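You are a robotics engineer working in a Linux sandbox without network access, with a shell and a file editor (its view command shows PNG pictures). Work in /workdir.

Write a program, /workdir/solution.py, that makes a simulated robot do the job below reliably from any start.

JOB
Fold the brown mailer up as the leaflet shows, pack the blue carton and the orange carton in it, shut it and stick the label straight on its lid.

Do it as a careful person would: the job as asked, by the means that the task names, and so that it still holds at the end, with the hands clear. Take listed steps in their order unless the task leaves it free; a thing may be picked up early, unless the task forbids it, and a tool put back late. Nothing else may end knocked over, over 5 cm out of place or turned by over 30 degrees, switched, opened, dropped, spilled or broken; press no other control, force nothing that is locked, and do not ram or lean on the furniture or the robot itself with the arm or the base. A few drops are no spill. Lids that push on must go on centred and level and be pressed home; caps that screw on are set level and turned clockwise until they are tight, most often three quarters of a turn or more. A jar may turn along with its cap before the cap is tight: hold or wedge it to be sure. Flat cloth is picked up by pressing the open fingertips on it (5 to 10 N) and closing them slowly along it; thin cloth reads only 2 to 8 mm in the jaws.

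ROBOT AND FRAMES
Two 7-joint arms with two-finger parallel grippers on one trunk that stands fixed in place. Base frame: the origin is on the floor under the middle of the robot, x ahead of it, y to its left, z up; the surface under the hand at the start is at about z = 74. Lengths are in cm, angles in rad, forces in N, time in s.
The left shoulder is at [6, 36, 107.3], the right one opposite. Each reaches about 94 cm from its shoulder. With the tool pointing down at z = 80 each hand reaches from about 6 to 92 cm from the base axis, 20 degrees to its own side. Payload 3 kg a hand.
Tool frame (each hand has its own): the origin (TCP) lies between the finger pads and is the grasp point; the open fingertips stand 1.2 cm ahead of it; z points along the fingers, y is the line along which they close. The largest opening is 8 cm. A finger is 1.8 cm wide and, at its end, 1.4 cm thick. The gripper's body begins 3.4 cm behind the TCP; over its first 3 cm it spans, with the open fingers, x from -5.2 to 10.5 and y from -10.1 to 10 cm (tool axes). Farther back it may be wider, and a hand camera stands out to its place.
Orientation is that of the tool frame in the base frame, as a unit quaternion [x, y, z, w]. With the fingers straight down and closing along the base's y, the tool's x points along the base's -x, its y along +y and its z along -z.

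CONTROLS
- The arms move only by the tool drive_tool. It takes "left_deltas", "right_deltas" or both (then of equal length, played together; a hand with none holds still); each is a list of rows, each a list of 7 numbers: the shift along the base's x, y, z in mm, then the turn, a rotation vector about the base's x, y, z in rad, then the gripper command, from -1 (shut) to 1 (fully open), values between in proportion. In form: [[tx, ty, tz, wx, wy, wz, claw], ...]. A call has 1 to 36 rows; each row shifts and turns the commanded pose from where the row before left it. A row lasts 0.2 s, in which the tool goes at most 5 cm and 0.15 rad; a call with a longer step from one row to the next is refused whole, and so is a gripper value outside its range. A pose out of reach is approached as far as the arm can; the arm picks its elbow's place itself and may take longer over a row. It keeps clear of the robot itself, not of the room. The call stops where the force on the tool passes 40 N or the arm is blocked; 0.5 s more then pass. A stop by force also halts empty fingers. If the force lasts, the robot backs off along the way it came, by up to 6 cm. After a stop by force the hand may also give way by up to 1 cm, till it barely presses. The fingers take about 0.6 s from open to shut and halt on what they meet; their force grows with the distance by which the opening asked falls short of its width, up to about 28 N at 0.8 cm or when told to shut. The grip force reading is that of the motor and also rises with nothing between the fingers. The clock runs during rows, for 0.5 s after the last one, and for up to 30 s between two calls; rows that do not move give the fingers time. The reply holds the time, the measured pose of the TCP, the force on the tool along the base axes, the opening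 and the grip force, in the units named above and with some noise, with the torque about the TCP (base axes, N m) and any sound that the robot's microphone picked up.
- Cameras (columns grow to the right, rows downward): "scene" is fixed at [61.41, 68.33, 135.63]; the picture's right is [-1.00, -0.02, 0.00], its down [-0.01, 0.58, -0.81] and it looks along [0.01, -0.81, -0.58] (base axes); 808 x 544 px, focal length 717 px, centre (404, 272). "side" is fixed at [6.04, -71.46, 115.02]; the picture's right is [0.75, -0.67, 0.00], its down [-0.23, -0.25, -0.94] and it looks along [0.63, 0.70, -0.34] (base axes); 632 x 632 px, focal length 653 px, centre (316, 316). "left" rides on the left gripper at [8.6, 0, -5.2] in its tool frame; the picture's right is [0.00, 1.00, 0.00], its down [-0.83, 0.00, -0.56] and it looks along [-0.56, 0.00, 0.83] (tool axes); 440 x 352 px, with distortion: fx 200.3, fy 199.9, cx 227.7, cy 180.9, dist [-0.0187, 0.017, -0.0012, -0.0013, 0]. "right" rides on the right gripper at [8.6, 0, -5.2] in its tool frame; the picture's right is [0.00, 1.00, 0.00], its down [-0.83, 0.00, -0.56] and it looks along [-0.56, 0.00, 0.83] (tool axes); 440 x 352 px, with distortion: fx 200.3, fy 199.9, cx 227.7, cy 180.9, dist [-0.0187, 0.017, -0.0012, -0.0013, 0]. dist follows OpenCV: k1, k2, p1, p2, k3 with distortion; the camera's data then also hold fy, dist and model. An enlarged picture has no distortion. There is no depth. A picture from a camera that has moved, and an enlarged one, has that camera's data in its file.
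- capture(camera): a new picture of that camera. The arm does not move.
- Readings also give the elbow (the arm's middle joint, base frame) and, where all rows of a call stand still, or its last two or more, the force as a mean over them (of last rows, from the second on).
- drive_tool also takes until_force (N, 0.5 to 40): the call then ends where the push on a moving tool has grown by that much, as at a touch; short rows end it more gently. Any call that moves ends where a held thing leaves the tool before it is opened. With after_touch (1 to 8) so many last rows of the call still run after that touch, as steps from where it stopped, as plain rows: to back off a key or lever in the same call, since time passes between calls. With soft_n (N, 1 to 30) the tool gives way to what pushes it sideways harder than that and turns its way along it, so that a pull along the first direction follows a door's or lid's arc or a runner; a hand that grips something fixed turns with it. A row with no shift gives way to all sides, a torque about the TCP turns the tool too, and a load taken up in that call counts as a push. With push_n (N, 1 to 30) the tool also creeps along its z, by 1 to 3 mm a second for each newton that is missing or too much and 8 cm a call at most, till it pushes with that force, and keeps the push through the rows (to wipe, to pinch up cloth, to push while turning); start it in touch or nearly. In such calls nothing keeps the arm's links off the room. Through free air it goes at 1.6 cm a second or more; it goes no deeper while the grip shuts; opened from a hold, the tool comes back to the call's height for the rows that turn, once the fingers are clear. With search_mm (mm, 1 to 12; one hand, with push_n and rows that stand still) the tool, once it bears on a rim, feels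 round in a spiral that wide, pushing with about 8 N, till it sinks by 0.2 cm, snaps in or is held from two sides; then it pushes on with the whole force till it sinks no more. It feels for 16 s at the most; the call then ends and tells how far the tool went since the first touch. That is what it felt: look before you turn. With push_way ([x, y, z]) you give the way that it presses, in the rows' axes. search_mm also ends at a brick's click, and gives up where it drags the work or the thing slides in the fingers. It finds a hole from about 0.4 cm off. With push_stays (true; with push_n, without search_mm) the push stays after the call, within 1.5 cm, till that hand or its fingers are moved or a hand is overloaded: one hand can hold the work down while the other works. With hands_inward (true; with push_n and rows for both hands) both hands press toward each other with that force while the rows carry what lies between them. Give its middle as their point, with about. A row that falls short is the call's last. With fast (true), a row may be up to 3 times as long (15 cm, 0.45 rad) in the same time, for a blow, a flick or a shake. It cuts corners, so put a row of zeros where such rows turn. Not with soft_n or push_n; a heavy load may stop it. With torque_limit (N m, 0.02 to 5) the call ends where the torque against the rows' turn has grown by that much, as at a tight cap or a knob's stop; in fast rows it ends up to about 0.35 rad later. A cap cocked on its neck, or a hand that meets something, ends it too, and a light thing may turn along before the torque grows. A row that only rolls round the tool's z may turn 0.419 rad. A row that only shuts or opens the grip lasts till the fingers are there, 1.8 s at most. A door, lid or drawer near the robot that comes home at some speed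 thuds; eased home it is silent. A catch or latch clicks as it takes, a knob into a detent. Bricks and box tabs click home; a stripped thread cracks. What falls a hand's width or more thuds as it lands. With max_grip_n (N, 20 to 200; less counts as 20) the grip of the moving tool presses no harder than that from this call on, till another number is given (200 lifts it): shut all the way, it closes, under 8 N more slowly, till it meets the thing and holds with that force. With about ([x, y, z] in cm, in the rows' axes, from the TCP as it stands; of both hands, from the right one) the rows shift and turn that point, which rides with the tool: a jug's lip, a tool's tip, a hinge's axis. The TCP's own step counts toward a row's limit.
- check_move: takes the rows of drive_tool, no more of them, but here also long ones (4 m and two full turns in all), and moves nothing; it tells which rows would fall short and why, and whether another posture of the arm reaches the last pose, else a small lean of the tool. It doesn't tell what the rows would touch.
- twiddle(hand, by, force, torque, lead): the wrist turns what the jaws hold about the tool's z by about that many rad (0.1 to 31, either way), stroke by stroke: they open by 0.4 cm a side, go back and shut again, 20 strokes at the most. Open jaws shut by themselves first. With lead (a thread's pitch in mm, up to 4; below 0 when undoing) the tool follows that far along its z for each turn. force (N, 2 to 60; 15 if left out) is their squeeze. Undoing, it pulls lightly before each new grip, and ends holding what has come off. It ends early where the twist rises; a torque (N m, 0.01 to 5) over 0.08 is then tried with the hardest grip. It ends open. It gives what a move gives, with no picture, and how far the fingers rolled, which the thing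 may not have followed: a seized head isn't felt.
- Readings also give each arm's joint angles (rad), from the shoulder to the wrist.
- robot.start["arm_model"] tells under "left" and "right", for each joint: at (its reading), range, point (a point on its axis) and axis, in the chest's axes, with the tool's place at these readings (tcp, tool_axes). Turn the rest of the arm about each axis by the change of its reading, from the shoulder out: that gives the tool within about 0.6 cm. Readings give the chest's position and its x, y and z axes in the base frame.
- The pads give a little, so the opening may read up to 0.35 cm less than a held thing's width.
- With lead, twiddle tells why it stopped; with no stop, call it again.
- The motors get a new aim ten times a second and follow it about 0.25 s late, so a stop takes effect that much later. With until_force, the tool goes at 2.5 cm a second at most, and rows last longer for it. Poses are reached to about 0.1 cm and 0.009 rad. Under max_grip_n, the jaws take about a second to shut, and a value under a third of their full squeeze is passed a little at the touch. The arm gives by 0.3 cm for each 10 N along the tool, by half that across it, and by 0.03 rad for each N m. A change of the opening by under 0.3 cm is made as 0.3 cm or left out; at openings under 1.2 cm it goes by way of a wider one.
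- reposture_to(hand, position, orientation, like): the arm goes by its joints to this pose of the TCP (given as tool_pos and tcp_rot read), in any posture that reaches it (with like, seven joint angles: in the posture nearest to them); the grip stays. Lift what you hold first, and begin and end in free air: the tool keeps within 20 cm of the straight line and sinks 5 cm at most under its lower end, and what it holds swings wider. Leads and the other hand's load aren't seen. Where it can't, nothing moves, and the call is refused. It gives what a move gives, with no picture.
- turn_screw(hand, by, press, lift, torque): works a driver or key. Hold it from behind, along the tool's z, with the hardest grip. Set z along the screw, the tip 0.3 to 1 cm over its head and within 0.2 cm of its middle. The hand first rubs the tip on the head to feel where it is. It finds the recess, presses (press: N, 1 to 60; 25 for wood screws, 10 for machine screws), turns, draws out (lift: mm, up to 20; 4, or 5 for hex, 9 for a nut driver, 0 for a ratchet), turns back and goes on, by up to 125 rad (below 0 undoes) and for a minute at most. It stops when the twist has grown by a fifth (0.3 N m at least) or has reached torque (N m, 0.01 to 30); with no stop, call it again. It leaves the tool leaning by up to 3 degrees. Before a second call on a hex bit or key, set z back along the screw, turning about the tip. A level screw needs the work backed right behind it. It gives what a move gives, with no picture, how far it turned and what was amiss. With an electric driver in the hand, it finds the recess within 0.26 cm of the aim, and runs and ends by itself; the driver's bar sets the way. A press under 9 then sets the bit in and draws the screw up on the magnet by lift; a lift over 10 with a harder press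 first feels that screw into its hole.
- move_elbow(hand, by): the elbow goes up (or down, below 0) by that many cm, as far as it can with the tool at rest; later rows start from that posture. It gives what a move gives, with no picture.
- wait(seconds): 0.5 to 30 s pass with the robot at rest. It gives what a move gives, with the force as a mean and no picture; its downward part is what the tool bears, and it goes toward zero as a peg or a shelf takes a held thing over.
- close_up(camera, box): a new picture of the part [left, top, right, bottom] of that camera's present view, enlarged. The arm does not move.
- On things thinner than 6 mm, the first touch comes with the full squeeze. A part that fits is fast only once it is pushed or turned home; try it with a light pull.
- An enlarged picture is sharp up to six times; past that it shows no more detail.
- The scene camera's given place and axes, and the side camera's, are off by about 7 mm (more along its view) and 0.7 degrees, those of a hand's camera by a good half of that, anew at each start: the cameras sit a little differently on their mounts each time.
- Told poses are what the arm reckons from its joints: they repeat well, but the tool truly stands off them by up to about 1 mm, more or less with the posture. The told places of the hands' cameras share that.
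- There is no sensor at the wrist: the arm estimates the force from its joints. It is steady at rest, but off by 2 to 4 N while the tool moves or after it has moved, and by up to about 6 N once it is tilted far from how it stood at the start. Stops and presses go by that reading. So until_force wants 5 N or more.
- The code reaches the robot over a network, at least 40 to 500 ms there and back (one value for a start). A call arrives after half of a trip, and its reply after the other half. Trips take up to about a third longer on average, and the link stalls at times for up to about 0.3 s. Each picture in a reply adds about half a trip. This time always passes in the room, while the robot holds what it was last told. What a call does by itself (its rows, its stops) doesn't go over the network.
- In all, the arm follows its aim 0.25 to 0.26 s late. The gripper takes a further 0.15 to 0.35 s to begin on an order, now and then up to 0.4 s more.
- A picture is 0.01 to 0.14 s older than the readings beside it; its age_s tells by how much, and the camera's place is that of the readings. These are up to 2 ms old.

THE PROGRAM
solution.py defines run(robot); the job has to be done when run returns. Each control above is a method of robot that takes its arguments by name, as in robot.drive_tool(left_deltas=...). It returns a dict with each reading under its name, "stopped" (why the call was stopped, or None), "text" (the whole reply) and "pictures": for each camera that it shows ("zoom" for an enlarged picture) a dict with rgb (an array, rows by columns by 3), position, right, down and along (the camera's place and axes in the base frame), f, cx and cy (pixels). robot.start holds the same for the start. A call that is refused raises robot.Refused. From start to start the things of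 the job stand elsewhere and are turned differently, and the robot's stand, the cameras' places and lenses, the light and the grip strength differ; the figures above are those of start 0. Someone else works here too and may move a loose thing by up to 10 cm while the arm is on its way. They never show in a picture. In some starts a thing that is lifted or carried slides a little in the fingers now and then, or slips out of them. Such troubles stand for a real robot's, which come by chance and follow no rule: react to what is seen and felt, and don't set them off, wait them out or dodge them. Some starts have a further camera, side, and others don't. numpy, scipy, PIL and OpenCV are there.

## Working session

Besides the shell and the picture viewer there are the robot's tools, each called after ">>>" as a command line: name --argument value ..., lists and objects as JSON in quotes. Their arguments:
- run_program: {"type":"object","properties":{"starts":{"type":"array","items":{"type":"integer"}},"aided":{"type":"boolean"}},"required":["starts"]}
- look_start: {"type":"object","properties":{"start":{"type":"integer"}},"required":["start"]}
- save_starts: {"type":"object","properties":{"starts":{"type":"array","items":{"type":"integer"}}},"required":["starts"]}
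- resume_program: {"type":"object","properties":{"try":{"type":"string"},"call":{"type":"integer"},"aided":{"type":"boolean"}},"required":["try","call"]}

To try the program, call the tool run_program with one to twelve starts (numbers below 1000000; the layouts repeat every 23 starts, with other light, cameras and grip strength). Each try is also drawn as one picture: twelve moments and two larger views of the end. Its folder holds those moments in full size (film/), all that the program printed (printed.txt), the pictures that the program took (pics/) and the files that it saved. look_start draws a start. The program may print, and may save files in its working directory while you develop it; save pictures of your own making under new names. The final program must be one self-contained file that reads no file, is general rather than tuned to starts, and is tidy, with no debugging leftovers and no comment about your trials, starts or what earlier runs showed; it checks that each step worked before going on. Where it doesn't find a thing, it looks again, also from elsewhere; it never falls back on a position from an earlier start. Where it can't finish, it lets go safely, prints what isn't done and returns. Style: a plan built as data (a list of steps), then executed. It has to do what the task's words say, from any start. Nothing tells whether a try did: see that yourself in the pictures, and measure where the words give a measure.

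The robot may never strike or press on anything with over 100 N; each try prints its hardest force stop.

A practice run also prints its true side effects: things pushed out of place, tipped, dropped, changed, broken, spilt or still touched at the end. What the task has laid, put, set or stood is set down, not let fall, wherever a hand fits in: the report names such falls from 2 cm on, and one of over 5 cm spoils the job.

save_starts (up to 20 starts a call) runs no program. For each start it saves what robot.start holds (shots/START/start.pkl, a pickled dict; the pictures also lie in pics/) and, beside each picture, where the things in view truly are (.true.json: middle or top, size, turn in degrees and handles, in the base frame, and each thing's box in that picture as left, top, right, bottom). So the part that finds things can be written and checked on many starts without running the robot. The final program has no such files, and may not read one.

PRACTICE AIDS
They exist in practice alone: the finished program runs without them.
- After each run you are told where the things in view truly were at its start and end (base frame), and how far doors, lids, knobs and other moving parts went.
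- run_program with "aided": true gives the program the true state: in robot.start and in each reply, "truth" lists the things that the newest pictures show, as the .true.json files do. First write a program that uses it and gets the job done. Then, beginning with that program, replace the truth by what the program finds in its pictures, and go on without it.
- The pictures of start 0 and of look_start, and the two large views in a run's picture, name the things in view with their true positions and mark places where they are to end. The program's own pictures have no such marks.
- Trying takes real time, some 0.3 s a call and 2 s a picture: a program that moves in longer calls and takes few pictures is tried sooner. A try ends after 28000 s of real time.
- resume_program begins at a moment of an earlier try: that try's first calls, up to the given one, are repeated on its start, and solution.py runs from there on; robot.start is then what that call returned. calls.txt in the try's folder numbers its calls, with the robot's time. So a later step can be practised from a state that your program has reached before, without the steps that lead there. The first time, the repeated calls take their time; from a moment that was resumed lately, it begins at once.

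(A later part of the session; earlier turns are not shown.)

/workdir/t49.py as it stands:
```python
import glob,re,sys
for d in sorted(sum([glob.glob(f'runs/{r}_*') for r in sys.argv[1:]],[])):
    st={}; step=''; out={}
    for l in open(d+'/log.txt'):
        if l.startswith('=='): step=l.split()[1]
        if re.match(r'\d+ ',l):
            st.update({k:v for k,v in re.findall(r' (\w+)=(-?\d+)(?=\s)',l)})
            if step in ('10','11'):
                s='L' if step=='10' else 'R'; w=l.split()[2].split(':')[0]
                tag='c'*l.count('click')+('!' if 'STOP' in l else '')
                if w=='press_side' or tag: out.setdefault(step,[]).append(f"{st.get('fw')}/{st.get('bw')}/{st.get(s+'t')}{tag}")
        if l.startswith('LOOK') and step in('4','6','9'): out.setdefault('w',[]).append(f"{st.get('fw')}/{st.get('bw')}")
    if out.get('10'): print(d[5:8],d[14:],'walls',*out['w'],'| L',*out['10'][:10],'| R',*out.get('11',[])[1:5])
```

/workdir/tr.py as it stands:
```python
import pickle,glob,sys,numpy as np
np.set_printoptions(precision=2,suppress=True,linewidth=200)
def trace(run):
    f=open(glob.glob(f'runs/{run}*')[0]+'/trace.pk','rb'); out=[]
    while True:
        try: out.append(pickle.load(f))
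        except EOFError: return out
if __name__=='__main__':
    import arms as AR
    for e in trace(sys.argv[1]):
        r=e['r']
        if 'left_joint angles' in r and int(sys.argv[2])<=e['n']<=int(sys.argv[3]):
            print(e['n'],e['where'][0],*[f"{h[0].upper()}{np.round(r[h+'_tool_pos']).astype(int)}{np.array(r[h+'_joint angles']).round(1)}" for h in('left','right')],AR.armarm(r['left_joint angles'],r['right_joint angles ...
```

```bash
cd /workdir && cat src/p7.py
```

```text
# ---------------------------------------------------------------- where to work

FACING = -90
OVERHANG_SETBACK = 6.7
BENCH_DISTANCES = (57, 58.5, 61)
SPIN_CENTRE = vec(0, 6.3, 0)
NOOKS = {"front": (13.55, -5.3), "back": (13.55, 5.3), "tuck": (7.25, 21.15)}
NOOK_PAIRS = [("front", "back"), ("back", "front"), ("front", "tuck"), ("tuck", "front")]
HAND_OUTLINE = np.array([(x, y, -3.4) for x in (-2.9, 2.9) for y in steps(-10.3, 10.3, 2.5)]
                        + [(x, y, -5) for x in steps(-5.3, 11.3, 2.5) for y in (-1.5, 1.5)])
SOLE_CLEARANCE = 0.13
SOLE = np.array([(x, y, 1.2) for x in steps(-0.9, 0.9, 0.15) for y in steps(-1.35, 1.35, 0.15)])

# What the mailer and the hands sweep over, at the table's edge and at the bench: first
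# at the height of tall things, then at the height of the cartons.
EDGE_SWEEP = [rectangle(-31, 0, -3, 3), rectangle(-25, 22, -11, 11), rectangle(0, 32, 0, 28)]
BENCH_SWEEP = [rectangle(-31, 31, -7, 5), rectangle(-26, 26, -13, 13), rectangle(0, 30, 0, 22)]
CLOSING_SWEEP = [rectangle(-11, 11, -13, 13), rectangle(0, 30, 0, 22)]
EDGE_LOW_SWEEP = [rectangle(0, 28, 10, 20.5)]
CARRY_SWEEP = [rectangle(-21, 21, -6, 7)]
BENCH_LOW_SWEEP = [rectangle(-20, 21, -13, 16), rectangle(0, 30, -3.5, 2.5)]


def room_left(taken):
    return ndimage.distance_transform_edt(~taken) * CELL


def raised_panels(box):
    return footprint([corners for corners in mailer_solids(box) if corners[:, 2].max() > box["z"] + 3])


def swept(outlines, *states):
    """The cells under these outlines as their frame goes straight from state to state."""
    return footprint([np.vstack([Frame(**state).point(prism(outline, 0, 0)) for state in states])
                      for outline in outlines])


def slide_route(box, site):
    """The flat mailer's states as it is shifted, turned on a spot within easy reach, and put on the site."""
    def line(first, last):
        return np.linspace(first, last, 1 + math.ceil(np.linalg.norm(last - first) / 1.5))

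    start, end = (Frame(**state).point(SPIN_CENTRE) for state in (box, site))
    turn = wrap(site["yaw"] - box["yaw"])
    spot = end - X * np.clip(end[0] - 55, 0, 6) * (abs(turn) > 15)
    marks = [(centre, box["yaw"]) for centre in line(start, spot)]
    marks += [(spot, box["yaw"] + angle) for angle in steps(0, turn, 4)[1:]]
    marks += [(centre, box["yaw"] + turn) for centre in line(spot, end)[1:]]
    return [dict(zip("xyz", centre - about(Z, yaw).apply(SPIN_CENTRE)), yaw=yaw) for centre, yaw in marks]


def slide_sweep(box, site):
    flat = np.vstack([panel.corners for panel in PANELS.values()])
    return footprint([Frame(**state).point(flat) for state in slide_route(box, site)])


def closing_place(site, bench, obstacles):
    """A free place near the bench at which the left hand reaches over the upright lid."""
    places = [dict(bench, x=max(site["x"], BENCH_DISTANCES[0]), y=max(bench["y"], y)) for y in (-5, -7, -9)]
    return min(places, key=lambda place: (swept(CLOSING_SWEEP, place) & obstacles).sum())


def carton_keep_out(site, bench):
    """Where no carton may lie: in the way of the folding, or to be fetched past the upright lid."""
    lid = Frame(**bench).point([12, 6, 0])[:2] - shoulder("right")
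    out = GRID - shoulder("right")
    reach = np.linalg.norm(out, axis=2)
    along, beside = out @ lid / reach, out @ [lid[1], -lid[0]] / reach
    return (swept(EDGE_LOW_SWEEP, site) | swept(CARRY_SWEEP, site, bench) | swept(BENCH_LOW_SWEEP, bench)
            | ((along < reach) & (beside < 6)) | (reach > 83) | (reach < 35))


def carton_with(margin):
    return block(CARTON[0] + 2 * margin, CARTON[1] + 2 * margin, CARTON[2])


def lies_clear(carton, keep_out):
    return not (footprint(carton_with(0.3)(carton)) & keep_out).any()


def parking_place(colour, cartons, keep_out, table, room):
    """The nearest place for this carton off the cells to be kept free, and what speaks against it."""
    carton = cartons[colour]
    others = footprint([carton_with(2)(other)[0] for name, other in cartons.items() if name != colour])
    drawbacks = (keep_out + 20 * (others | ~table)) * CELL ** 2
    costs = np.array([covered(drawbacks, carton_with(1), yaw) for yaw in (0, 90)])
    costs += np.linalg.norm(GRID - [carton["x"], carton["y"]], axis=2) / 30 + (12 - room).clip(0)
    costs += 5 * (np.linalg.norm(GRID - shoulder("right"), axis=2) - 75).clip(0)
    turn, *cell = np.unravel_index(costs.argmin(), costs.shape)
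    return dict(zip("xy", GRID[tuple(cell)]), z=carton["z"], yaw=90 * turn), costs.min()


def choose_sites(box, edge, table, obstacles, cartons):
    """The mailer's place at the table's edge, its place for the later folds, and the cells they need."""
    choices, room = [], room_left(obstacles)
    for y in (*range(-30, -1, 2), *range(2, 15, 2)):
        site = dict(x=edge + OVERHANG_SETBACK, y=y, z=box["z"], yaw=FACING)
        on_the_way = slide_sweep(box, site)
        for x in {max(site["x"], x) for x in BENCH_DISTANCES}:
            bench = dict(site, x=x)
            blocked = (on_the_way | swept(EDGE_SWEEP, site) | swept(BENCH_SWEEP, site, bench)) & obstacles
            keep_out, places = on_the_way | carton_keep_out(site, bench) | ~table, dict(cartons)
            cost = blocked.sum() / 2 + 0.3 * abs(abs(y) - 8) + 0.5 * abs(x - 58)
            for colour in cartons:
                if not lies_clear(cartons[colour], keep_out):
                    places[colour], drawback = parking_place(colour, places, keep_out, table, room)
                    cost += 1 + 2 * drawback
            choices.append((cost, site, bench, keep_out))
    return min(choices, key=lambda choice: choice[0])[1:]


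def comfort(hand, pose, room):
    """By about how many cm a low hand keeps within reach and off tall things; it may have many places."""
    reach = np.linalg.norm(pose.at[..., :2] - shoulder(hand), axis=-1)
    yaw = yaw_and_lean(hand, pose.rot)[0] * SIGN[hand]
    clearance = value_at(room, pose.at[..., None, :] + pose.rot.apply(HAND_OUTLINE)).min(-1)
    margin = np.min([reach - 30, spare_reach(hand, pose) - 1.2, clearance - 1], 0)
    return np.minimum(margin, min(yaw + 50, 225 - yaw) / 5)


def in_nook(states, nook, side, rot, slack):
    """Closed fingertips on the table, in a concave corner of the flat mailer, for each of its states."""
    sole = rot.apply(SOLE)
    depth = sole[:, 2].min()
    sole = sole[sole[:, 2] < depth + 0.2] * [1, 1, 0]
    corner = vec(SIGN[side] * NOOKS[nook][0], NOOKS[nook][1], 0)
    x, y, z, yaw = np.array([[state[name] for name in ("x", "y", "z", "yaw")] for state in states]).T
    turns = Rotation.from_rotvec(np.outer(np.radians(yaw), Z)).as_matrix()
    outward = np.sign(corner)
    offsets = outward * (slack - (sole @ turns * outward).min(1))
    return Pose(np.c_[x, y, z - depth] + np.einsum("nij,nj->ni", turns, corner + offsets), rot, 0)


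def stretch_kept(margins):
    """For how many states the margins stay positive, and the least margin among them."""
    margins = np.minimum.accumulate(margins)
    return (margins >= 0).sum(), margins[margins >= 0].min(initial=3)


def best_hold(route, room, hand, nook, side, rots=None):
    """The hold in this nook that the hand can keep longest, with its margins and places."""
    holds = []
    for rot in rots or [attitude(SIGN[hand] * yaw) for yaw in (0, 30, 60, 90, 120, 150, 180, -30)]:
        pose = in_nook(route, nook, side, rot, 0.9)
        margins = comfort(hand, pose, room)
        holds.append((stretch_kept(margins), (nook, side, rot), margins, pose.at[:, :2]))
    return max(holds, key=lambda hold: hold[0])[1:]


def choose_cage(route, room):
    """The two opposite nooks by which the hands take the mailer farthest along its route.

    Returns each hand's nook, side and orientation, and the part of the route that they cover.
    """
    def beside_arm(hand, own, other):
        arm, out = own - shoulder(hand), other - shoulder(hand)
        return SIGN[hand] * (arm[:, 0] * out[:, 1] - arm[:, 1] * out[:, 0]) / np.linalg.norm(arm, axis=1)

    cages = []
    for nooks, sides in product(NOOK_PAIRS, (HANDS, HANDS[::-1])):
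        holds, margins, (left, right) = zip(*map(partial(best_hold, route, room), HANDS, nooks, sides))
        apart = np.maximum(beside_arm("left", left, right), beside_arm("right", right, left))
        cages.append((stretch_kept(np.min([*margins, apart - 17], 0)), dict(zip(HANDS, holds))))
    (count, _), cage = max(cages, key=lambda cage: cage[0])
    return cage, route[:count]


def choose_slide(box, site, room):
    """A cage if one makes headway; else one finger's short push toward the middle, after which one does."""
    whole = slide_route(box, site)
    cage, route = choose_cage(whole, room)
    if len(route) >= min(len(whole), 4):
        return cage, route
    pushes = []
    for hand, nook, side, lean in product(HANDS, NOOKS, HANDS, (0, 9, 18)):
        way = Frame(**box).turn.apply(SPIN_CENTRE - [SIGN[side] * NOOKS[nook][0], NOOKS[nook][1], 0])
        route = [dict(box, x=box["x"] + x, y=box["y"] + y)
                 for x, y, _ in np.outer(steps(0, 5.5, 1.5), way / np.linalg.norm(way))]
        leaning = [about(Z, math.degrees(math.atan2(way[1], way[0]))) * attitude(yaw, lean) for yaw in (0, 180)]
        hold, margins, _ = best_hold(route, room, hand, nook, side, lean and leaning)
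        if margins.min() >= 0 and room[footprint(mailer_solids(route[-1]))].min() > 0:
            onward = choose_cage(slide_route(route[-1], site), room)[1]
            distance = math.hypot(route[-1]["x"] - site["x"], route[-1]["y"] - site["y"])
            pushes.append((len(onward) - lean / 9 - distance, {hand: hold}, route))
    if not pushes:
        raise Trouble("there is no room for a finger beside the mailer")
    return max(pushes, key=lambda push: push[0])[1:]


def carton_grip(carton, room):
    """The right hand's best grip, in the carton's frame: upright across its short side if possible."""
    def merit(grip):
        pose = Frame(**carton).pose(grip)
        yaw, *lean = yaw_and_lean("right", pose.rot)
        return (min(comfort("right", pose, room), 1) - abs(yaw - 30) / 900
                - np.linalg.norm(lean) / 60 - 0.3 * (grip.gap > CARTON[0]))

    return max((Pose(about(Z, yaw).apply([0, -0.4 + lean / 25, 2 - lean / 150]),
                     about(Z, yaw) * stance(back=lean), CARTON[yaw // 90 % 2])
                for yaw in (0, 90, 180, 270) for lean in (0, 20, 34)), key=merit)
```

```bash
cd /workdir && cat t48.py; python3 t48.py 078 | cut -c1-220 | head -30
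```

```text
import pickle,sys,glob,numpy as np
from tr import trace
for run in sys.argv[1:]:
  for d in sorted(glob.glob(f'runs/{run}*')):
    print(d)
    T=[]
    f=open(d+'/trace.pk','rb')
    while True:
        try: T.append(pickle.load(f))
        except EOFError: break
    prev=None; out=[]
    for e in T:
        if e['where'] and e['where'][0].startswith('slide') and 'until_force' in e['kw']:
            h='left' if 'left_deltas' in e['kw'] else 'right'; r=e['r']
            out.append(f"{h[0]} z{r[h+'_tool_pos'][2]-75.2:+.2f} f{r[h+'_ft_force'][2]:.0f} w{r[h+'_grip_width']:.1f} {'T' if r['stopped'] else '-'} ({r[h+'_tool_pos'][0]:.0f},{r[h+'_tool_pos'][1]:.0f})")
    for i in range(0,min(len(out),10),2): print('   ',' | '.join(out[i:i+2]))
runs/078_start197
    l z+0.03 f-0 w0.4 T (65,7) | r z+0.08 f1 w0.0 T (51,-30)
    l z+0.04 f2 w0.0 T (61,7) | r z-0.79 f-1 w0.0 - (43,-23)
    l z+0.01 f-1 w0.0 T (43,4) | r z+0.09 f0 w0.0 T (56,-28)
runs/078_start198
    l z+0.02 f1 w0.0 T (57,17) | r z+0.03 f1 w0.0 T (64,-23)
    l z+0.04 f2 w0.0 T (69,9) | r z-0.78 f1 w0.0 - (41,-12)
    l z-0.88 f2 w0.0 - (48,9) | r z+0.04 f1 w0.0 T (59,-24)
runs/078_start199
    l z+0.06 f1 w0.0 T (74,24) | r z+0.05 f0 w0.0 T (49,-1)
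    l z+0.04 f2 w0.0 T (66,4) | r z-0.95 f2 w0.0 - (31,-3)
runs/078_start200
    l z-0.02 f-0 w0.0 T (69,5) | r z+0.04 f2 w0.0 T (51,-26)
    l z-0.72 f0 w0.0 - (37,-11) | r z+0.04 f3 w0.1 T (68,-27)
runs/078_start203
    l z+0.02 f1 w0.0 T (46,-5) | r z+0.02 f0 w0.0 T (70,-32)
    l z+0.02 f2 w0.0 T (39,-9) | r z+0.01 f-0 w0.0 T (55,-39)
runs/078_start205
    l z+0.04 f2 w0.0 T (51,-15) | r z-0.04 f-1 w0.0 T (76,-40)
    l z-0.84 f3 w0.0 - (46,-7) | r z-0.05 f-1 w0.0 T (68,-35)
    l z-0.82 f1 w0.0 - (40,7) | r z-0.06 f-1 w0.0 T (57,-24)
    l z+0.04 f4 w0.0 T (49,9) | r z-0.07 f-0 w0.0 T (61,-24)
runs/078_start206
    l z+0.02 f-2 w0.0 T (73,10) | r z+0.03 f1 w1.0 T (62,-24)
    l z-0.77 f-0 w0.0 - (41,15) | r z-0.02 f2 w0.0 T (65,-11)
runs/078_start207
    r z+0.09 f1 w0.0 T (77,-4) | l z+0.04 f0 w0.0 T (67,8)
    r z-0.86 f-0 w0.0 - (43,-18)
runs/078_start214
    l z+0.05 f0 w0.0 T (52,-2) | r z+0.11 f0 w1.0 T (62,-36)
```

```bash
cd /workdir && grep -n -A14 "def fold_back" src_076/p8.py runs/075_start138/solution.py runs/077_start186/solution.py | cut -d- -f3- | cut -c1-170; grep -h -A8 "def behind_lid" src_076/p6.py runs/075_start138/solution.py; for r in 075_start138 075_start144 076_start173 077_start186 078_start198 078_start206; do echo $r; sed -n '/== 6/,/== 7/p' runs/$r/log.txt | grep -E "fold_back|LOOK" | cut -c1-150; done
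```

```text
src_076/p8.py:297:    def fold_back(self):
        """Bend the back wall far over by the lid, so that it springs back to upright."""
        first = max(self.box["back"] + self.box.get("lid", 0) / 2 - 14, 28)
        start = behind_lid(first)
        self.move("left", [ON_FLAP.shifted(z=10), ON_FLAP.shifted(z=5)],
                  [Pose(vec(26, 12, 18), stance(), 0), start.shifted(9, 0, 2)])
        self.hold_down("left", ON_FLAP, 20)
        self.box.update({"back": 86, "left back ear": -15, "right back ear": -15})
        self.move("right", [start.shifted(x=5), *map(behind_lid, steps(first, 147, 8))], speed=9, dwell=7)
        self.move("right", [*map(behind_lid, steps(147, 68, 10)), behind_lid(66).shifted(9, 0, 2)], speed=12)
        self.arms.ease_off("left")

    def carry(self, place):
        """Draw the mailer along by its front wall."""
        grip = wall_grip(3, self.box["front"])

runs/077_start186/solution.py:1418:    def fold_back(self):
        """Bend the back wall far over by the lid, so that it springs back to upright."""
        first = max(self.box["back"] + self.box.get("lid", 0) / 2 - 14, 28)
        start = behind_lid(first)
        self.move("left", [ON_FLAP.shifted(z=10), ON_FLAP.shifted(z=5)],
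                  [Pose(vec(26, 12, 18), stance(), 0), start.shifted(9, 0, 2)])
        self.hold_down("left", ON_FLAP, 20)
        self.box.update({"back": 86, "left back ear": -15, "right back ear": -15})
        self.move("right", [start.shifted(x=5), *map(behind_lid, steps(first, 147, 8))], speed=9, dwell=7)
        self.move("right", [*map(behind_lid, steps(147, 68, 10)), behind_lid(66).shifted(9, 0, 2)], speed=12)
        self.arms.ease_off("left")

    def carry(self, place):
        """Draw the mailer to one of its places by the front wall."""
        grip = wall_grip(3, self.box["front"])
def behind_lid(fold):
    """Closed fingers that raise the back wall, first by the lid's wing, then close to the lid's hinge."""
    x, reach, swing, out, yaw = (np.interp(fold, [55, 90, 110, 125, 146], values) for values in (
        [10.4, 10, 8, 7, 6.5], [11.9, 11, 9, 7.6, 6.5], [0, 20, 30, 35, 40], [68, 65, 50, 42, 30], [-90, -50, -22, -5, 28]))
    return touching(*on_wall(1, fold, x, reach), about(Z, swing) * stance(yaw, out))


def on_ear(end, fold, wall):
    """A finger that sweeps the front (end -1) or back (end 1) ear inward."""
075_start138
LOOK 208s err [0.7 0.2 5. ] Lbe=-18 Rbe=-18 Rw=4
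075_start144
LOOK 210s err [0.9 0.1 5. ] Lbe=-16 Rbe=-16
076_start173
104 218s fold_back:1372 L[1,1,4]w8.0 R[1,1,0]w0.0 
109 232s fold_back:1376 L[-4,1,20]w8.0 R[-3,-2,12]w0.0 bw=142 l=10 Lbe=-10 Rbe=-10 M=(50.3,-13.6,0.1,-92)
110 239s fold_back:1376 L[-4,2,20]w8.0 R[-2,-2,8]w0.0 bw=144 l=8 Lbe=-16 Rbe=-16
111 245s fold_back:1377 L[-4,2,19]w8.0 R[1,0,1]w0.0 Lbe=-5 Rbe=-5 M=(50.3,-13.6,0.2,-92)
112 246s fold_back:1378 L[1,0,2]w8.0 
LOOK 253s err [0.11 0.03 0.53] Lbe=-5 Rbe=-5(+83)
077_start186
89 168s fold_back:1422 L[1,0,1]w8.0 R[-3,8,0]w0.0 
94 181s fold_back:1426 L[-5,1,21]w8.0 R[-2,0,12]w0.0 bw=142 l=10 Lbe=-10 Li=1 Rbe=-10 Ro=0 M=(51.4,-7.4,0.1,-91)
95 188s fold_back:1426 L[-5,2,21]w8.0 R[-1,0,8]w0.0 bw=144 l=8 Lbe=-16 Rbe=-16
96 194s fold_back:1427 L[-3,2,21]w8.0 R[-2,7,-3]w0.0 Lbe=-5 Rbe=-5
97 195s fold_back:1428 L[1,1,1]w8.0 Li=0 M=(51.4,-7.4,0.2,-91)
LOOK 201s err [-0.1   0.07  0.41] Lbe=-5 Rbe=-5
078_start198
129 275s fold_back:1425 L[1,-1,1]w8.0 R[-1,0,-2]w0.0 
134 288s fold_back:1429 L[-5,-1,20]w8.0 R[1,-2,6]w0.0 bw=139 l=2 Lbe=-6 Li=1 Rbe=-6 M=(55.4,-7.5,0.1,-92)
135 296s fold_back:1430 L[-4,-1,20]w8.0 R[-1,-2,24]w0.0 bw=158 l=-5 Lbe=-62 Rbe=-62 Rw=8
136 298s fold_back:1431 L[-5,0,20]w8.0 R[4,-2,3]w0.0 bw=154 l=0 Lbe=-56 Lt=-1 Rbe=-56 Rw=7 M=(55.4,-7.5,0.1,-93)
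137 303s fold_back:1432 L[-4,-1,20]w8.0 R[1,0,-2]w0.0 bw=92 Lbe=-31 Rbe=-31 M=(55.3,-7.5,0.2,-93)
138 305s fold_back:1433 L[1,0,0]w8.0 Lt=0 Li=0
LOOK 311s err [0.03 0.07 0.16] bw=92 Lbe=-31 Rbe=-31 Rw=7
078_start206
78 154s fold_back:1425 L[0,1,2]w8.0 R[-2,0,1]w0.0 
83 167s fold_back:1429 L[-4,-2,19]w8.0 R[-2,-2,8]w0.0 bw=139 l=2 Lbe=-5 Li=1 Rbe=-5 M=(49.9,8.3,0.1,-86)
84 174s fold_back:1430 L[-4,0,20]w8.0 R[2,-2,22]w0.0 bw=159 l=-5 Lbe=-63 Rbe=-63 Rw=7
85 175s fold_back:1431 L[-4,0,21]w8.0 R[3,-1,4]w0.0 bw=154 l=0 Lbe=-55 Rbe=-55 M=(49.8,8.2,0.1,-86)
86 181s fold_back:1432 L[-4,0,18]w8.0 R[-2,1,1]w0.0 bw=91 Lbe=-30 Rbe=-30 M=(49.8,8.2,0.2,-86)
87 182s fold_back:1433 L[0,0,1]w8.0 Li=0
LOOK 188s err [-0.06  0.05  0.15] bw=91 Lbe=-30 Rbe=-30
```

```bash
cd /workdir && for r in 074_start115 074_start120 075_start138 075_start144; do echo $r; grep -A14 -E "def fold_back" runs/$r/solution.py | grep -E "move|press" | cut -c1-170 | head -5;  sed -n '/fold the back wall/,/== .* draw/p' runs/$r/log.txt | grep -E "fold_back|LOOK" | cut -c1-150; done; grep -A8 -E "def behind_(wing|lid)" runs/075_start138/solution.py | head -24; python3 t49.py 074 075 077 078 | cut -c1-170 | head -50
```

```text
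074_start115
LOOK 287s err [0.7 0.2 5. ] Lbe=-14 Rbe=-14
074_start120
075_start138
LOOK 208s err [0.7 0.2 5. ] Lbe=-18 Rbe=-18 Rw=4
075_start144
LOOK 210s err [0.9 0.1 5. ] Lbe=-16 Rbe=-16
def behind_wing(fold):
    """The same with open fingers, whose back pad gets close to the wing's crease."""
    rot = SIDEWAYS * about(Z, np.interp(fold, [90, 140], [0, 20]))
    contact = on_wall(1, fold, 0, np.interp(fold, [40, 85, 130], [12.5, 11, 8.3]))
    pose = touching(*contact, rot, 8, fingertips(8, [INNER]))
    return pose.shifted(x=np.interp(fold, [90, 140], [9.9, 10.2]) - pose.at[0])


def over_back_wall(fold):
074 115 walls 87/None 86/132 86/78 | L 88/86/99 88/88/81cc 88/88/81 88/88/89 88/88/90 | R 88/88/81cc 88/88/81 88/88/90 88/88/90
074 121 walls 86/None 85/129 85/77 | L 88/86/98 88/86/79 88/86/79 88/87/80cc 88/88/80 | R 88/88/82cc 88/88/82 88/88/87 89/88/88
074 132 walls 86/None 86/130 85/77 | L 88/86/98 88/87/82cc 88/88/82 88/88/90 88/88/90 | R 88/88/82cc 88/88/82 88/88/89 88/88/89
074 133 walls 77/None 76/132 77/77 | L 88/86/99 88/88/82cc 88/88/82 88/88/90 88/88/90 | R 88/88/89 88/88/81cc 88/88/81 88/88/86
075 138 walls 86/None 85/133 86/77 | L 88/86/98 88/87/81cc 88/88/81 88/88/88 88/88/88 | R 88/88/81cc 88/88/81 89/88/90 88/88/90
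075 143 walls 88/None 88/133 90/78 | L 88/86/98 88/88/81cc 88/88/81 88/88/90 88/88/90 | R 88/88/81cc 88/88/81 88/88/91 88/88/91
075 144 walls 86/None 86/131 86/77 | L 88/86/98 88/86/81cc 88/88/81 88/88/84 88/88/84 | R 88/88/84cc 88/88/84 88/88/90 88/88/90
075 147 walls 72/None 87/None 86/137 88/80 | L 88/86/98 88/87/82cc 88/88/82 88/88/89 88/88/89 | R 88/88/83cc 88/88/83 88/88/90 88/88/90
075 151 walls 86/None 85/142 87/78 | L 88/86/98 88/87/81cc 88/87/81 88/88/84 88/88/84 | R 88/88/90 89/88/80cc 89/88/80 89/88/87
077 186 walls 86/None 85/144 84/75 | L 88/83/84 88/83/77 88/83/77 88/88/87cc 88/88/88 | R 88/88/81cc 88/88/81 88/88/90 88/88/90
077 188 walls 12/0 87/0 86/83 86/74 | L 88/83/86 88/83/75 88/83/75 88/88/88cc 88/88/89 | R 88/88/82cc 89/88/82 88/88/90 88/88/90
077 190 walls 86/None 86/143 85/74 | L 87/82/79 87/82/71 88/82/71 88/88/82cc 88/88/82 | R 88/88/81cc 88/88/81 88/88/90 88/88/90
077 191 walls 86/None 85/144 84/74 | L 88/83/88 88/83/76 88/83/76 88/88/81cc 88/88/81 | R 88/88/73! 89/88/80cc 89/89/80 89/89/81
077 195 walls 72/None 71/83 73/74 | L 88/80/70 88/82/65 88/82/65 88/82/73 88/83/73 83/90/75 83/91/72 83/91/72 83/91/74 83/91/74 | R
078 197 walls 86/None 86/92 85/79 | L 88/88/99 88/88/81cc 88/88/81 88/88/89 88/88/89 | R 88/88/81cc 89/88/81 88/89/90 88/89/90
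078 198 walls 86/None 86/92 83/80 | L 88/88/99! 88/88/99 88/88/80cc 88/88/81 88/88/90 88/88/90 | R 88/88/98 88/88/81cc 88/88/81 88/88/90
078 206 walls 85/None 85/91 83/78 | L 88/87/98 88/88/81cc 88/88/81 88/88/91 88/88/91 | R 88/88/99 88/88/81cc 88/88/81 88/89/90
```

```bash
cd /workdir && grep -n -A18 -E "def (over_back_wall)" runs/075_start138/solution.py | cut -c1-170 | head -14; grep -A24 -E "def (fold_back|raise_back|overfold)" runs/075_start138/solution.py | cut -c1-170 | head -44; sed -n '/back wall/,/== .* draw/p' runs/075_start138/log.txt | grep -E "bw=|LOOK" | cut -c1-150 | head
```

```text
672:def over_back_wall(fold):
673-    return touching(*on_wall(1, fold, 4, 4.3), stance(90, back=18))
674-
675-
676-def on_ear(end, fold, wall):
677-    """A finger that sweeps the front (end -1) or back (end 1) ear inward."""
678-    wall = np.interp(fold, [0, 25, 75, 105, 150], [wall, 90, 88, wall + 2, wall])
679-    (cw, sw), (c, s) = cos_sin(wall), cos_sin(fold)
680-    up, inward = vec(0, end * cw, sw), vec(0, -end * sw, cw)
681-    along, normal = c * X + s * inward, s * X - c * inward
682-    if end < 0:
683-        rot, gap, corners = stance(0, 17, -3), 0, fingertips(0)
684-        height = np.interp(fold, [30, 105, 150], [1.7, 2.6, 2.2])
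685-    else:
    def raise_back(self):
        """Tilt the mailer by its front wall, get a finger under the lid, and raise the back wall."""
        grip, start = wall_grip(3, self.box["front"]), under_wing(26)
        self.take_wall("left", grip, [Pose(vec(25, 14, 16), stance(), 0), start.shifted(7, 0, 4)])
        self.move("left", [grip.turned(about(Y, tilt), 20 * X) for tilt in (6, 12, 17)],
                  [start.shifted(x=6)], speed=8, dwell=0.4)
        self.move("right", [start], speed=8)
        resting = grip.turned(about(X, 13), vec(0, -FLOOR_EDGE, -0.2))
        self.move("left", [resting], speed=5, dwell=0.2)
        self.move("left", [resting.opened(3)], dwell=0.4)
        self.move("left", [resting.opened(3).shifted(y=-1.5).level(10), ON_FLOOR.shifted(z=9)], speed=15)
        self.move("left", [ON_FLOOR.shifted(z=2.2)], speed=10)
        self.arms.feel("left", Frame(**self.box).pose(ON_FLOOR.shifted(z=-0.6).on("left")))
        self.arms.press("left", 16, 1.4)
        self.box["back"] = 42
        self.move("right", [under_wing(fold) for fold in steps(26, 92, 9)], speed=10, dwell=2)
        self.move("right", [under_wing(fold) for fold in steps(92, 38, 10)] + [under_wing(34).shifted(x=8)], speed=12)
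        self.arms.ease_off("left")

    def crease_back(self):
        """Bend the back wall over by the lid, then press on the wall itself to set its crease."""
        first = max(self.box["back"] + self.box.get("lid", 0) / 2 - 12, 28)
        start = behind_wing(first)
        self.move("left", [ON_FLAP.shifted(z=10), ON_FLAP.shifted(z=5)],
                  [Pose(vec(26, 12, 18), stance(), 8), start.shifted(9, 0, 2)])
103 145s raise_back:1249 L[0,2,2]w8.0 bw=5 l=3 Rw=6 M=(51.2,-7.6,1.0,-92,t9) STOP stopped in row 8 (left hand): the force on the tool changed by as mu
104 147s raise_back:1250 L[-1,3,14]w8.0 bw=14 l=7 Rw=18 M=(51.3,-7.6,0.1,-92)
105 152s raise_back:1252 L[0,3,15]w8.0 R[2,0,0]w0.0 bw=83 l=8 Rw=13
106 154s raise_back:1253 L[-2,3,16]w8.0 R[0,0,-1]w0.0 bw=40 l=1 Rw=7
LOOK 162s err [ 0.2 -0.4 -1. ] bw=40 Rw=7
119 181s crease_back:1267 L[2,0,-1]w0.0 bw=131 l=4 M=(51.2,-7.8,0.1,-95)
120 183s crease_back:1268 L[1,0,1]w0.0 bw=132 l=1 Rw=8 M=(51.0,-7.8,0.1,-95) STOP stopped in row 5 (left hand): the force on the tool changed by as mu
121 190s crease_back:1269 L[-4,4,26]w0.0 bw=153 Lbe=-44 Rbe=-44 Rw=6
122 191s crease_back:1270 L[-2,1,1]w0.0 fw=85 bw=133 l=0 Lbe=-18 Rbe=-18 M=(50.9,-7.7,0.1,-95)
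LOOK 208s err [0.7 0.2 5. ] Lbe=-18 Rbe=-18 Rw=4
```

```bash
cd /workdir && sed -n '/== 20/,$p' runs/078_start197/log.txt | cut -c1-210 | head -48; ls runs/078_start197/pics | awk -F_ '$1>=385' | tr '\n' ' '; sed -n '/== 20/,$p' runs/078_start198/log.txt | cut -c1-170 | head -9
```

```text
== 20 stick the label on (call 385)
386 814s see_label:1615<take_label:1626 L[2,0,2]w8.0 
388 816s take_label:1632<stick_label:1646 L[2,0,0]w2.8 
389 818s take_label:1633<stick_label:1646 L[2,-1,1]w2.8 
390 819s take_label:1634<stick_label:1646 L[1,0,2]w1.6 Lb=(71.5,21.4,8.0,-89)
391 820s take_label:1637<stick_label:1646 L[0,0,14]w0.0 Lb=(70.0,21.4,9.8,-88,t83) STOP stopped in row 3 (left hand): the force on the tool passed its limit at 40 N (the readings are from after the stop); the c
394 825s take_label:1638<stick_label:1646 L[1,-2,0]w0.0 Lb=(67.1,21.6,14.1,-89,t60)
395 827s see_label:1615<take_label:1639 L[1,0,0]w0.0 Lb=(68.9,23.7,17.0,-89,t78)
397 831s stick_label:1649 L[1,2,-1]w0.0 R[1,-1,0]w0.0 Lb=(58.1,-8.0,13.8,-90,t56)
398 831s confirm:1232<stick_label:1651 Lb=(58.1,-8.1,13.8,-90,t56)
400 833s stick_label:1652 L[2,0,0]w0.0 Lb=(58.1,-8.0,8.9,-90,t56)
401 835s stick_label:1653 L[4,1,12]w0.0 l=91 tf=88 M=(56.7,-5.0,0.1,-90) Lb=(56.3,-8.1,7.4,-90,t56)
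402 837s stick_label:1655 L[5,-2,9]w0.0 R[0,-2,1]w0.0 Lb=(56.2,-8.1,7.5,-90,t57)
403 839s stick_label:1656 L[4,0,11]w0.0 R[0,-3,4]w0.0 Lb=(56.3,-8.0,7.4,-90,t57)
404 841s stick_label:1658 L[-2,0,4]w1.4 l=92 Lb=(57.0,-8.0,8.5,-92,t30)
405 843s stick_label:1659 L[5,2,6]w1.4 fw=87 l=91 M=(55.7,-5.2,0.1,-92) Lb=(56.0,-7.7,7.1,-92,t31)
406 847s stick_label:1660 L[0,-2,-1]w0.0 fw=89 Lb=(56.0,-7.7,7.1,-91,t31)
407 849s stick_label:1663 R[1,-1,6]w0.0 l=92 Lb=(54.1,-7.1,6.8,-90,t27)
408 851s stick_label:1663 R[1,-1,1]w0.0 Lb=(51.3,-6.4,6.1,-90,t25)
409 853s stick_label:1663 R[1,-1,2]w0.0 M=(55.6,-5.1,0.1,-92) Lb=(50.7,-6.2,5.9,-84,t33)
410 855s stick_label:1663 R[2,-1,0]w0.0 Lb=(49.0,-6.1,3.6,-97,t65)
411 857s stick_label:1663 R[1,-2,8]w0.0 M=(55.6,-5.1,0.2,-92)
412 860s stick_label:1663 R[-1,-2,6]w0.0 
413 863s go_home:1114<look:1214 L[-1,0,1]w8.0 R[0,-1,1]w8.0 M=(55.6,-5.1,0.1,-92)
LOOK 863s err [ 0.09 -0.05  0.52] Lw=89(-8) Rw=89(-8)
416 867s see_label:1615<take_label:1626 L[2,0,0]w8.0 
418 869s go_home:1114<take_label:1627 L[1,-1,0]w8.0 R[0,0,0]w8.0 
420 873s overview:1176<take_label:1628 L[1,0,0]w8.0 R[-1,-2,1]w8.0 
423 876s overview:1176<take_label:1628 L[0,1,0]w8.0 R[-2,-1,1]w8.0 
426 879s overview:1176<take_label:1628 L[1,-1,0]w8.0 R[-1,-2,1]w8.0 
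429 882s go_home:1114<take_label:1629 L[2,-1,-2]w8.0 R[-1,-1,2]w8.0 
430 883s go_home:1122<take_label:1629 L[2,0,-2]w8.0 
431 884s go_home:1122<take_label:1629 R[1,-1,1]w8.0 
432 889s see_label:1615<take_label:1630 L[1,-1,0]w8.0  left hand out of reach, approached as far as the arm can: row 20 (row 20: the arm is stretched; short by 0.9 cm and 0.122 rad)
PRINT Could not stick the label on this time: a pose is out of reach.
433 895s go_home:1114<look:1214 L[0,-1,0]w8.0 R[0,-2,0]w8.0 
LOOK 895s err [ 0.09 -0.03  0.65] Lw=89(-8) Rw=89(-8)
436 902s see_label:1615<take_label:1626 L[2,-1,-1]w8.0  left hand out of reach, approached as far as the arm can: row 20 (row 20: the arm is stretched; short by 1.1 cm and 0.14 rad)
PRINT Could not stick the label on this time: a pose is out of reach.
437 907s go_home:1114<look:1214 L[1,-1,0]w8.0 R[0,0,2]w8.0 
438 908s go_home:1122<look:1214 L[1,0,0]w8.0 
LOOK 908s err [ 0.1  -0.04  0.45] Lw=89(-8) Rw=89(-8)
GAVE UP stick the label on every try has failed
PRINT GAVE UP stick the label on every try has failed
392_left.json 392_left.png 393_right.json 393_right.png 396_right.json 396_right.png 404_left.json 404_left.png 405_right.json 405_right.png 407_left.json 407_left.png 415_left.json 415_left.png 416_right.json 416_right.png 419_left.json 419_left.png 424_left.json 424_left.png 425_right.json 425_right.png 427_left.json 427_left.png 435_left.json 435_left.png 436_right.json 436_right.png 438_left.json 438_left.png 443_scene.json 443_scene.png 444_side.json 444_side.png 447_left.json 447_left.png 449_left.json 449_left.png 450_right.json 450_right.png 465_left.json 465_left.png 466_right.json 466_right.png 469_left.json 469_left.png 471_scene.json 471_scene.png 473_left.json 473_left.png 474_right.json 474_right.png 476_left.json 476_left.png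 477_right.json 477_right.png 479_left.json 479_left.png 480_right.json 480_right.png 486_left.json 486_left.png 487_right.json 487_right.png 491_left.json 491_left.png 492_right.json 492_right.png == 20 stick the label on (call 392)
393 942s see_label:1615<take_label:1626 L[2,-1,-1]w8.0 
395 945s take_label:1632<stick_label:1646 L[1,1,0]w2.8 
396 947s take_label:1633<stick_label:1646 L[2,-1,-1]w2.8 
397 948s take_label:1634<stick_label:1646 L[2,0,-1]w1.6 Lb=(68.5,27.0,8.0,-57)
398 950s take_label:1637<stick_label:1646 L[3,1,0]w0.0 Lb=(67.6,26.5,8.6,-57,t49)
399 954s take_label:1638<stick_label:1646 L[2,1,-2]w0.0 Lb=(65.0,24.7,14.7,-57,t60)
400 956s see_label:1615<take_label:1639 L[2,-1,-2]w0.0 Lb=(65.5,27.5,17.8,-57,t77)
402 961s stick_label:1649 L[0,1,1]w0.0 R[-1,0,1]w0.0 Lb=(58.0,-8.2,14.6,-90,t54)
```

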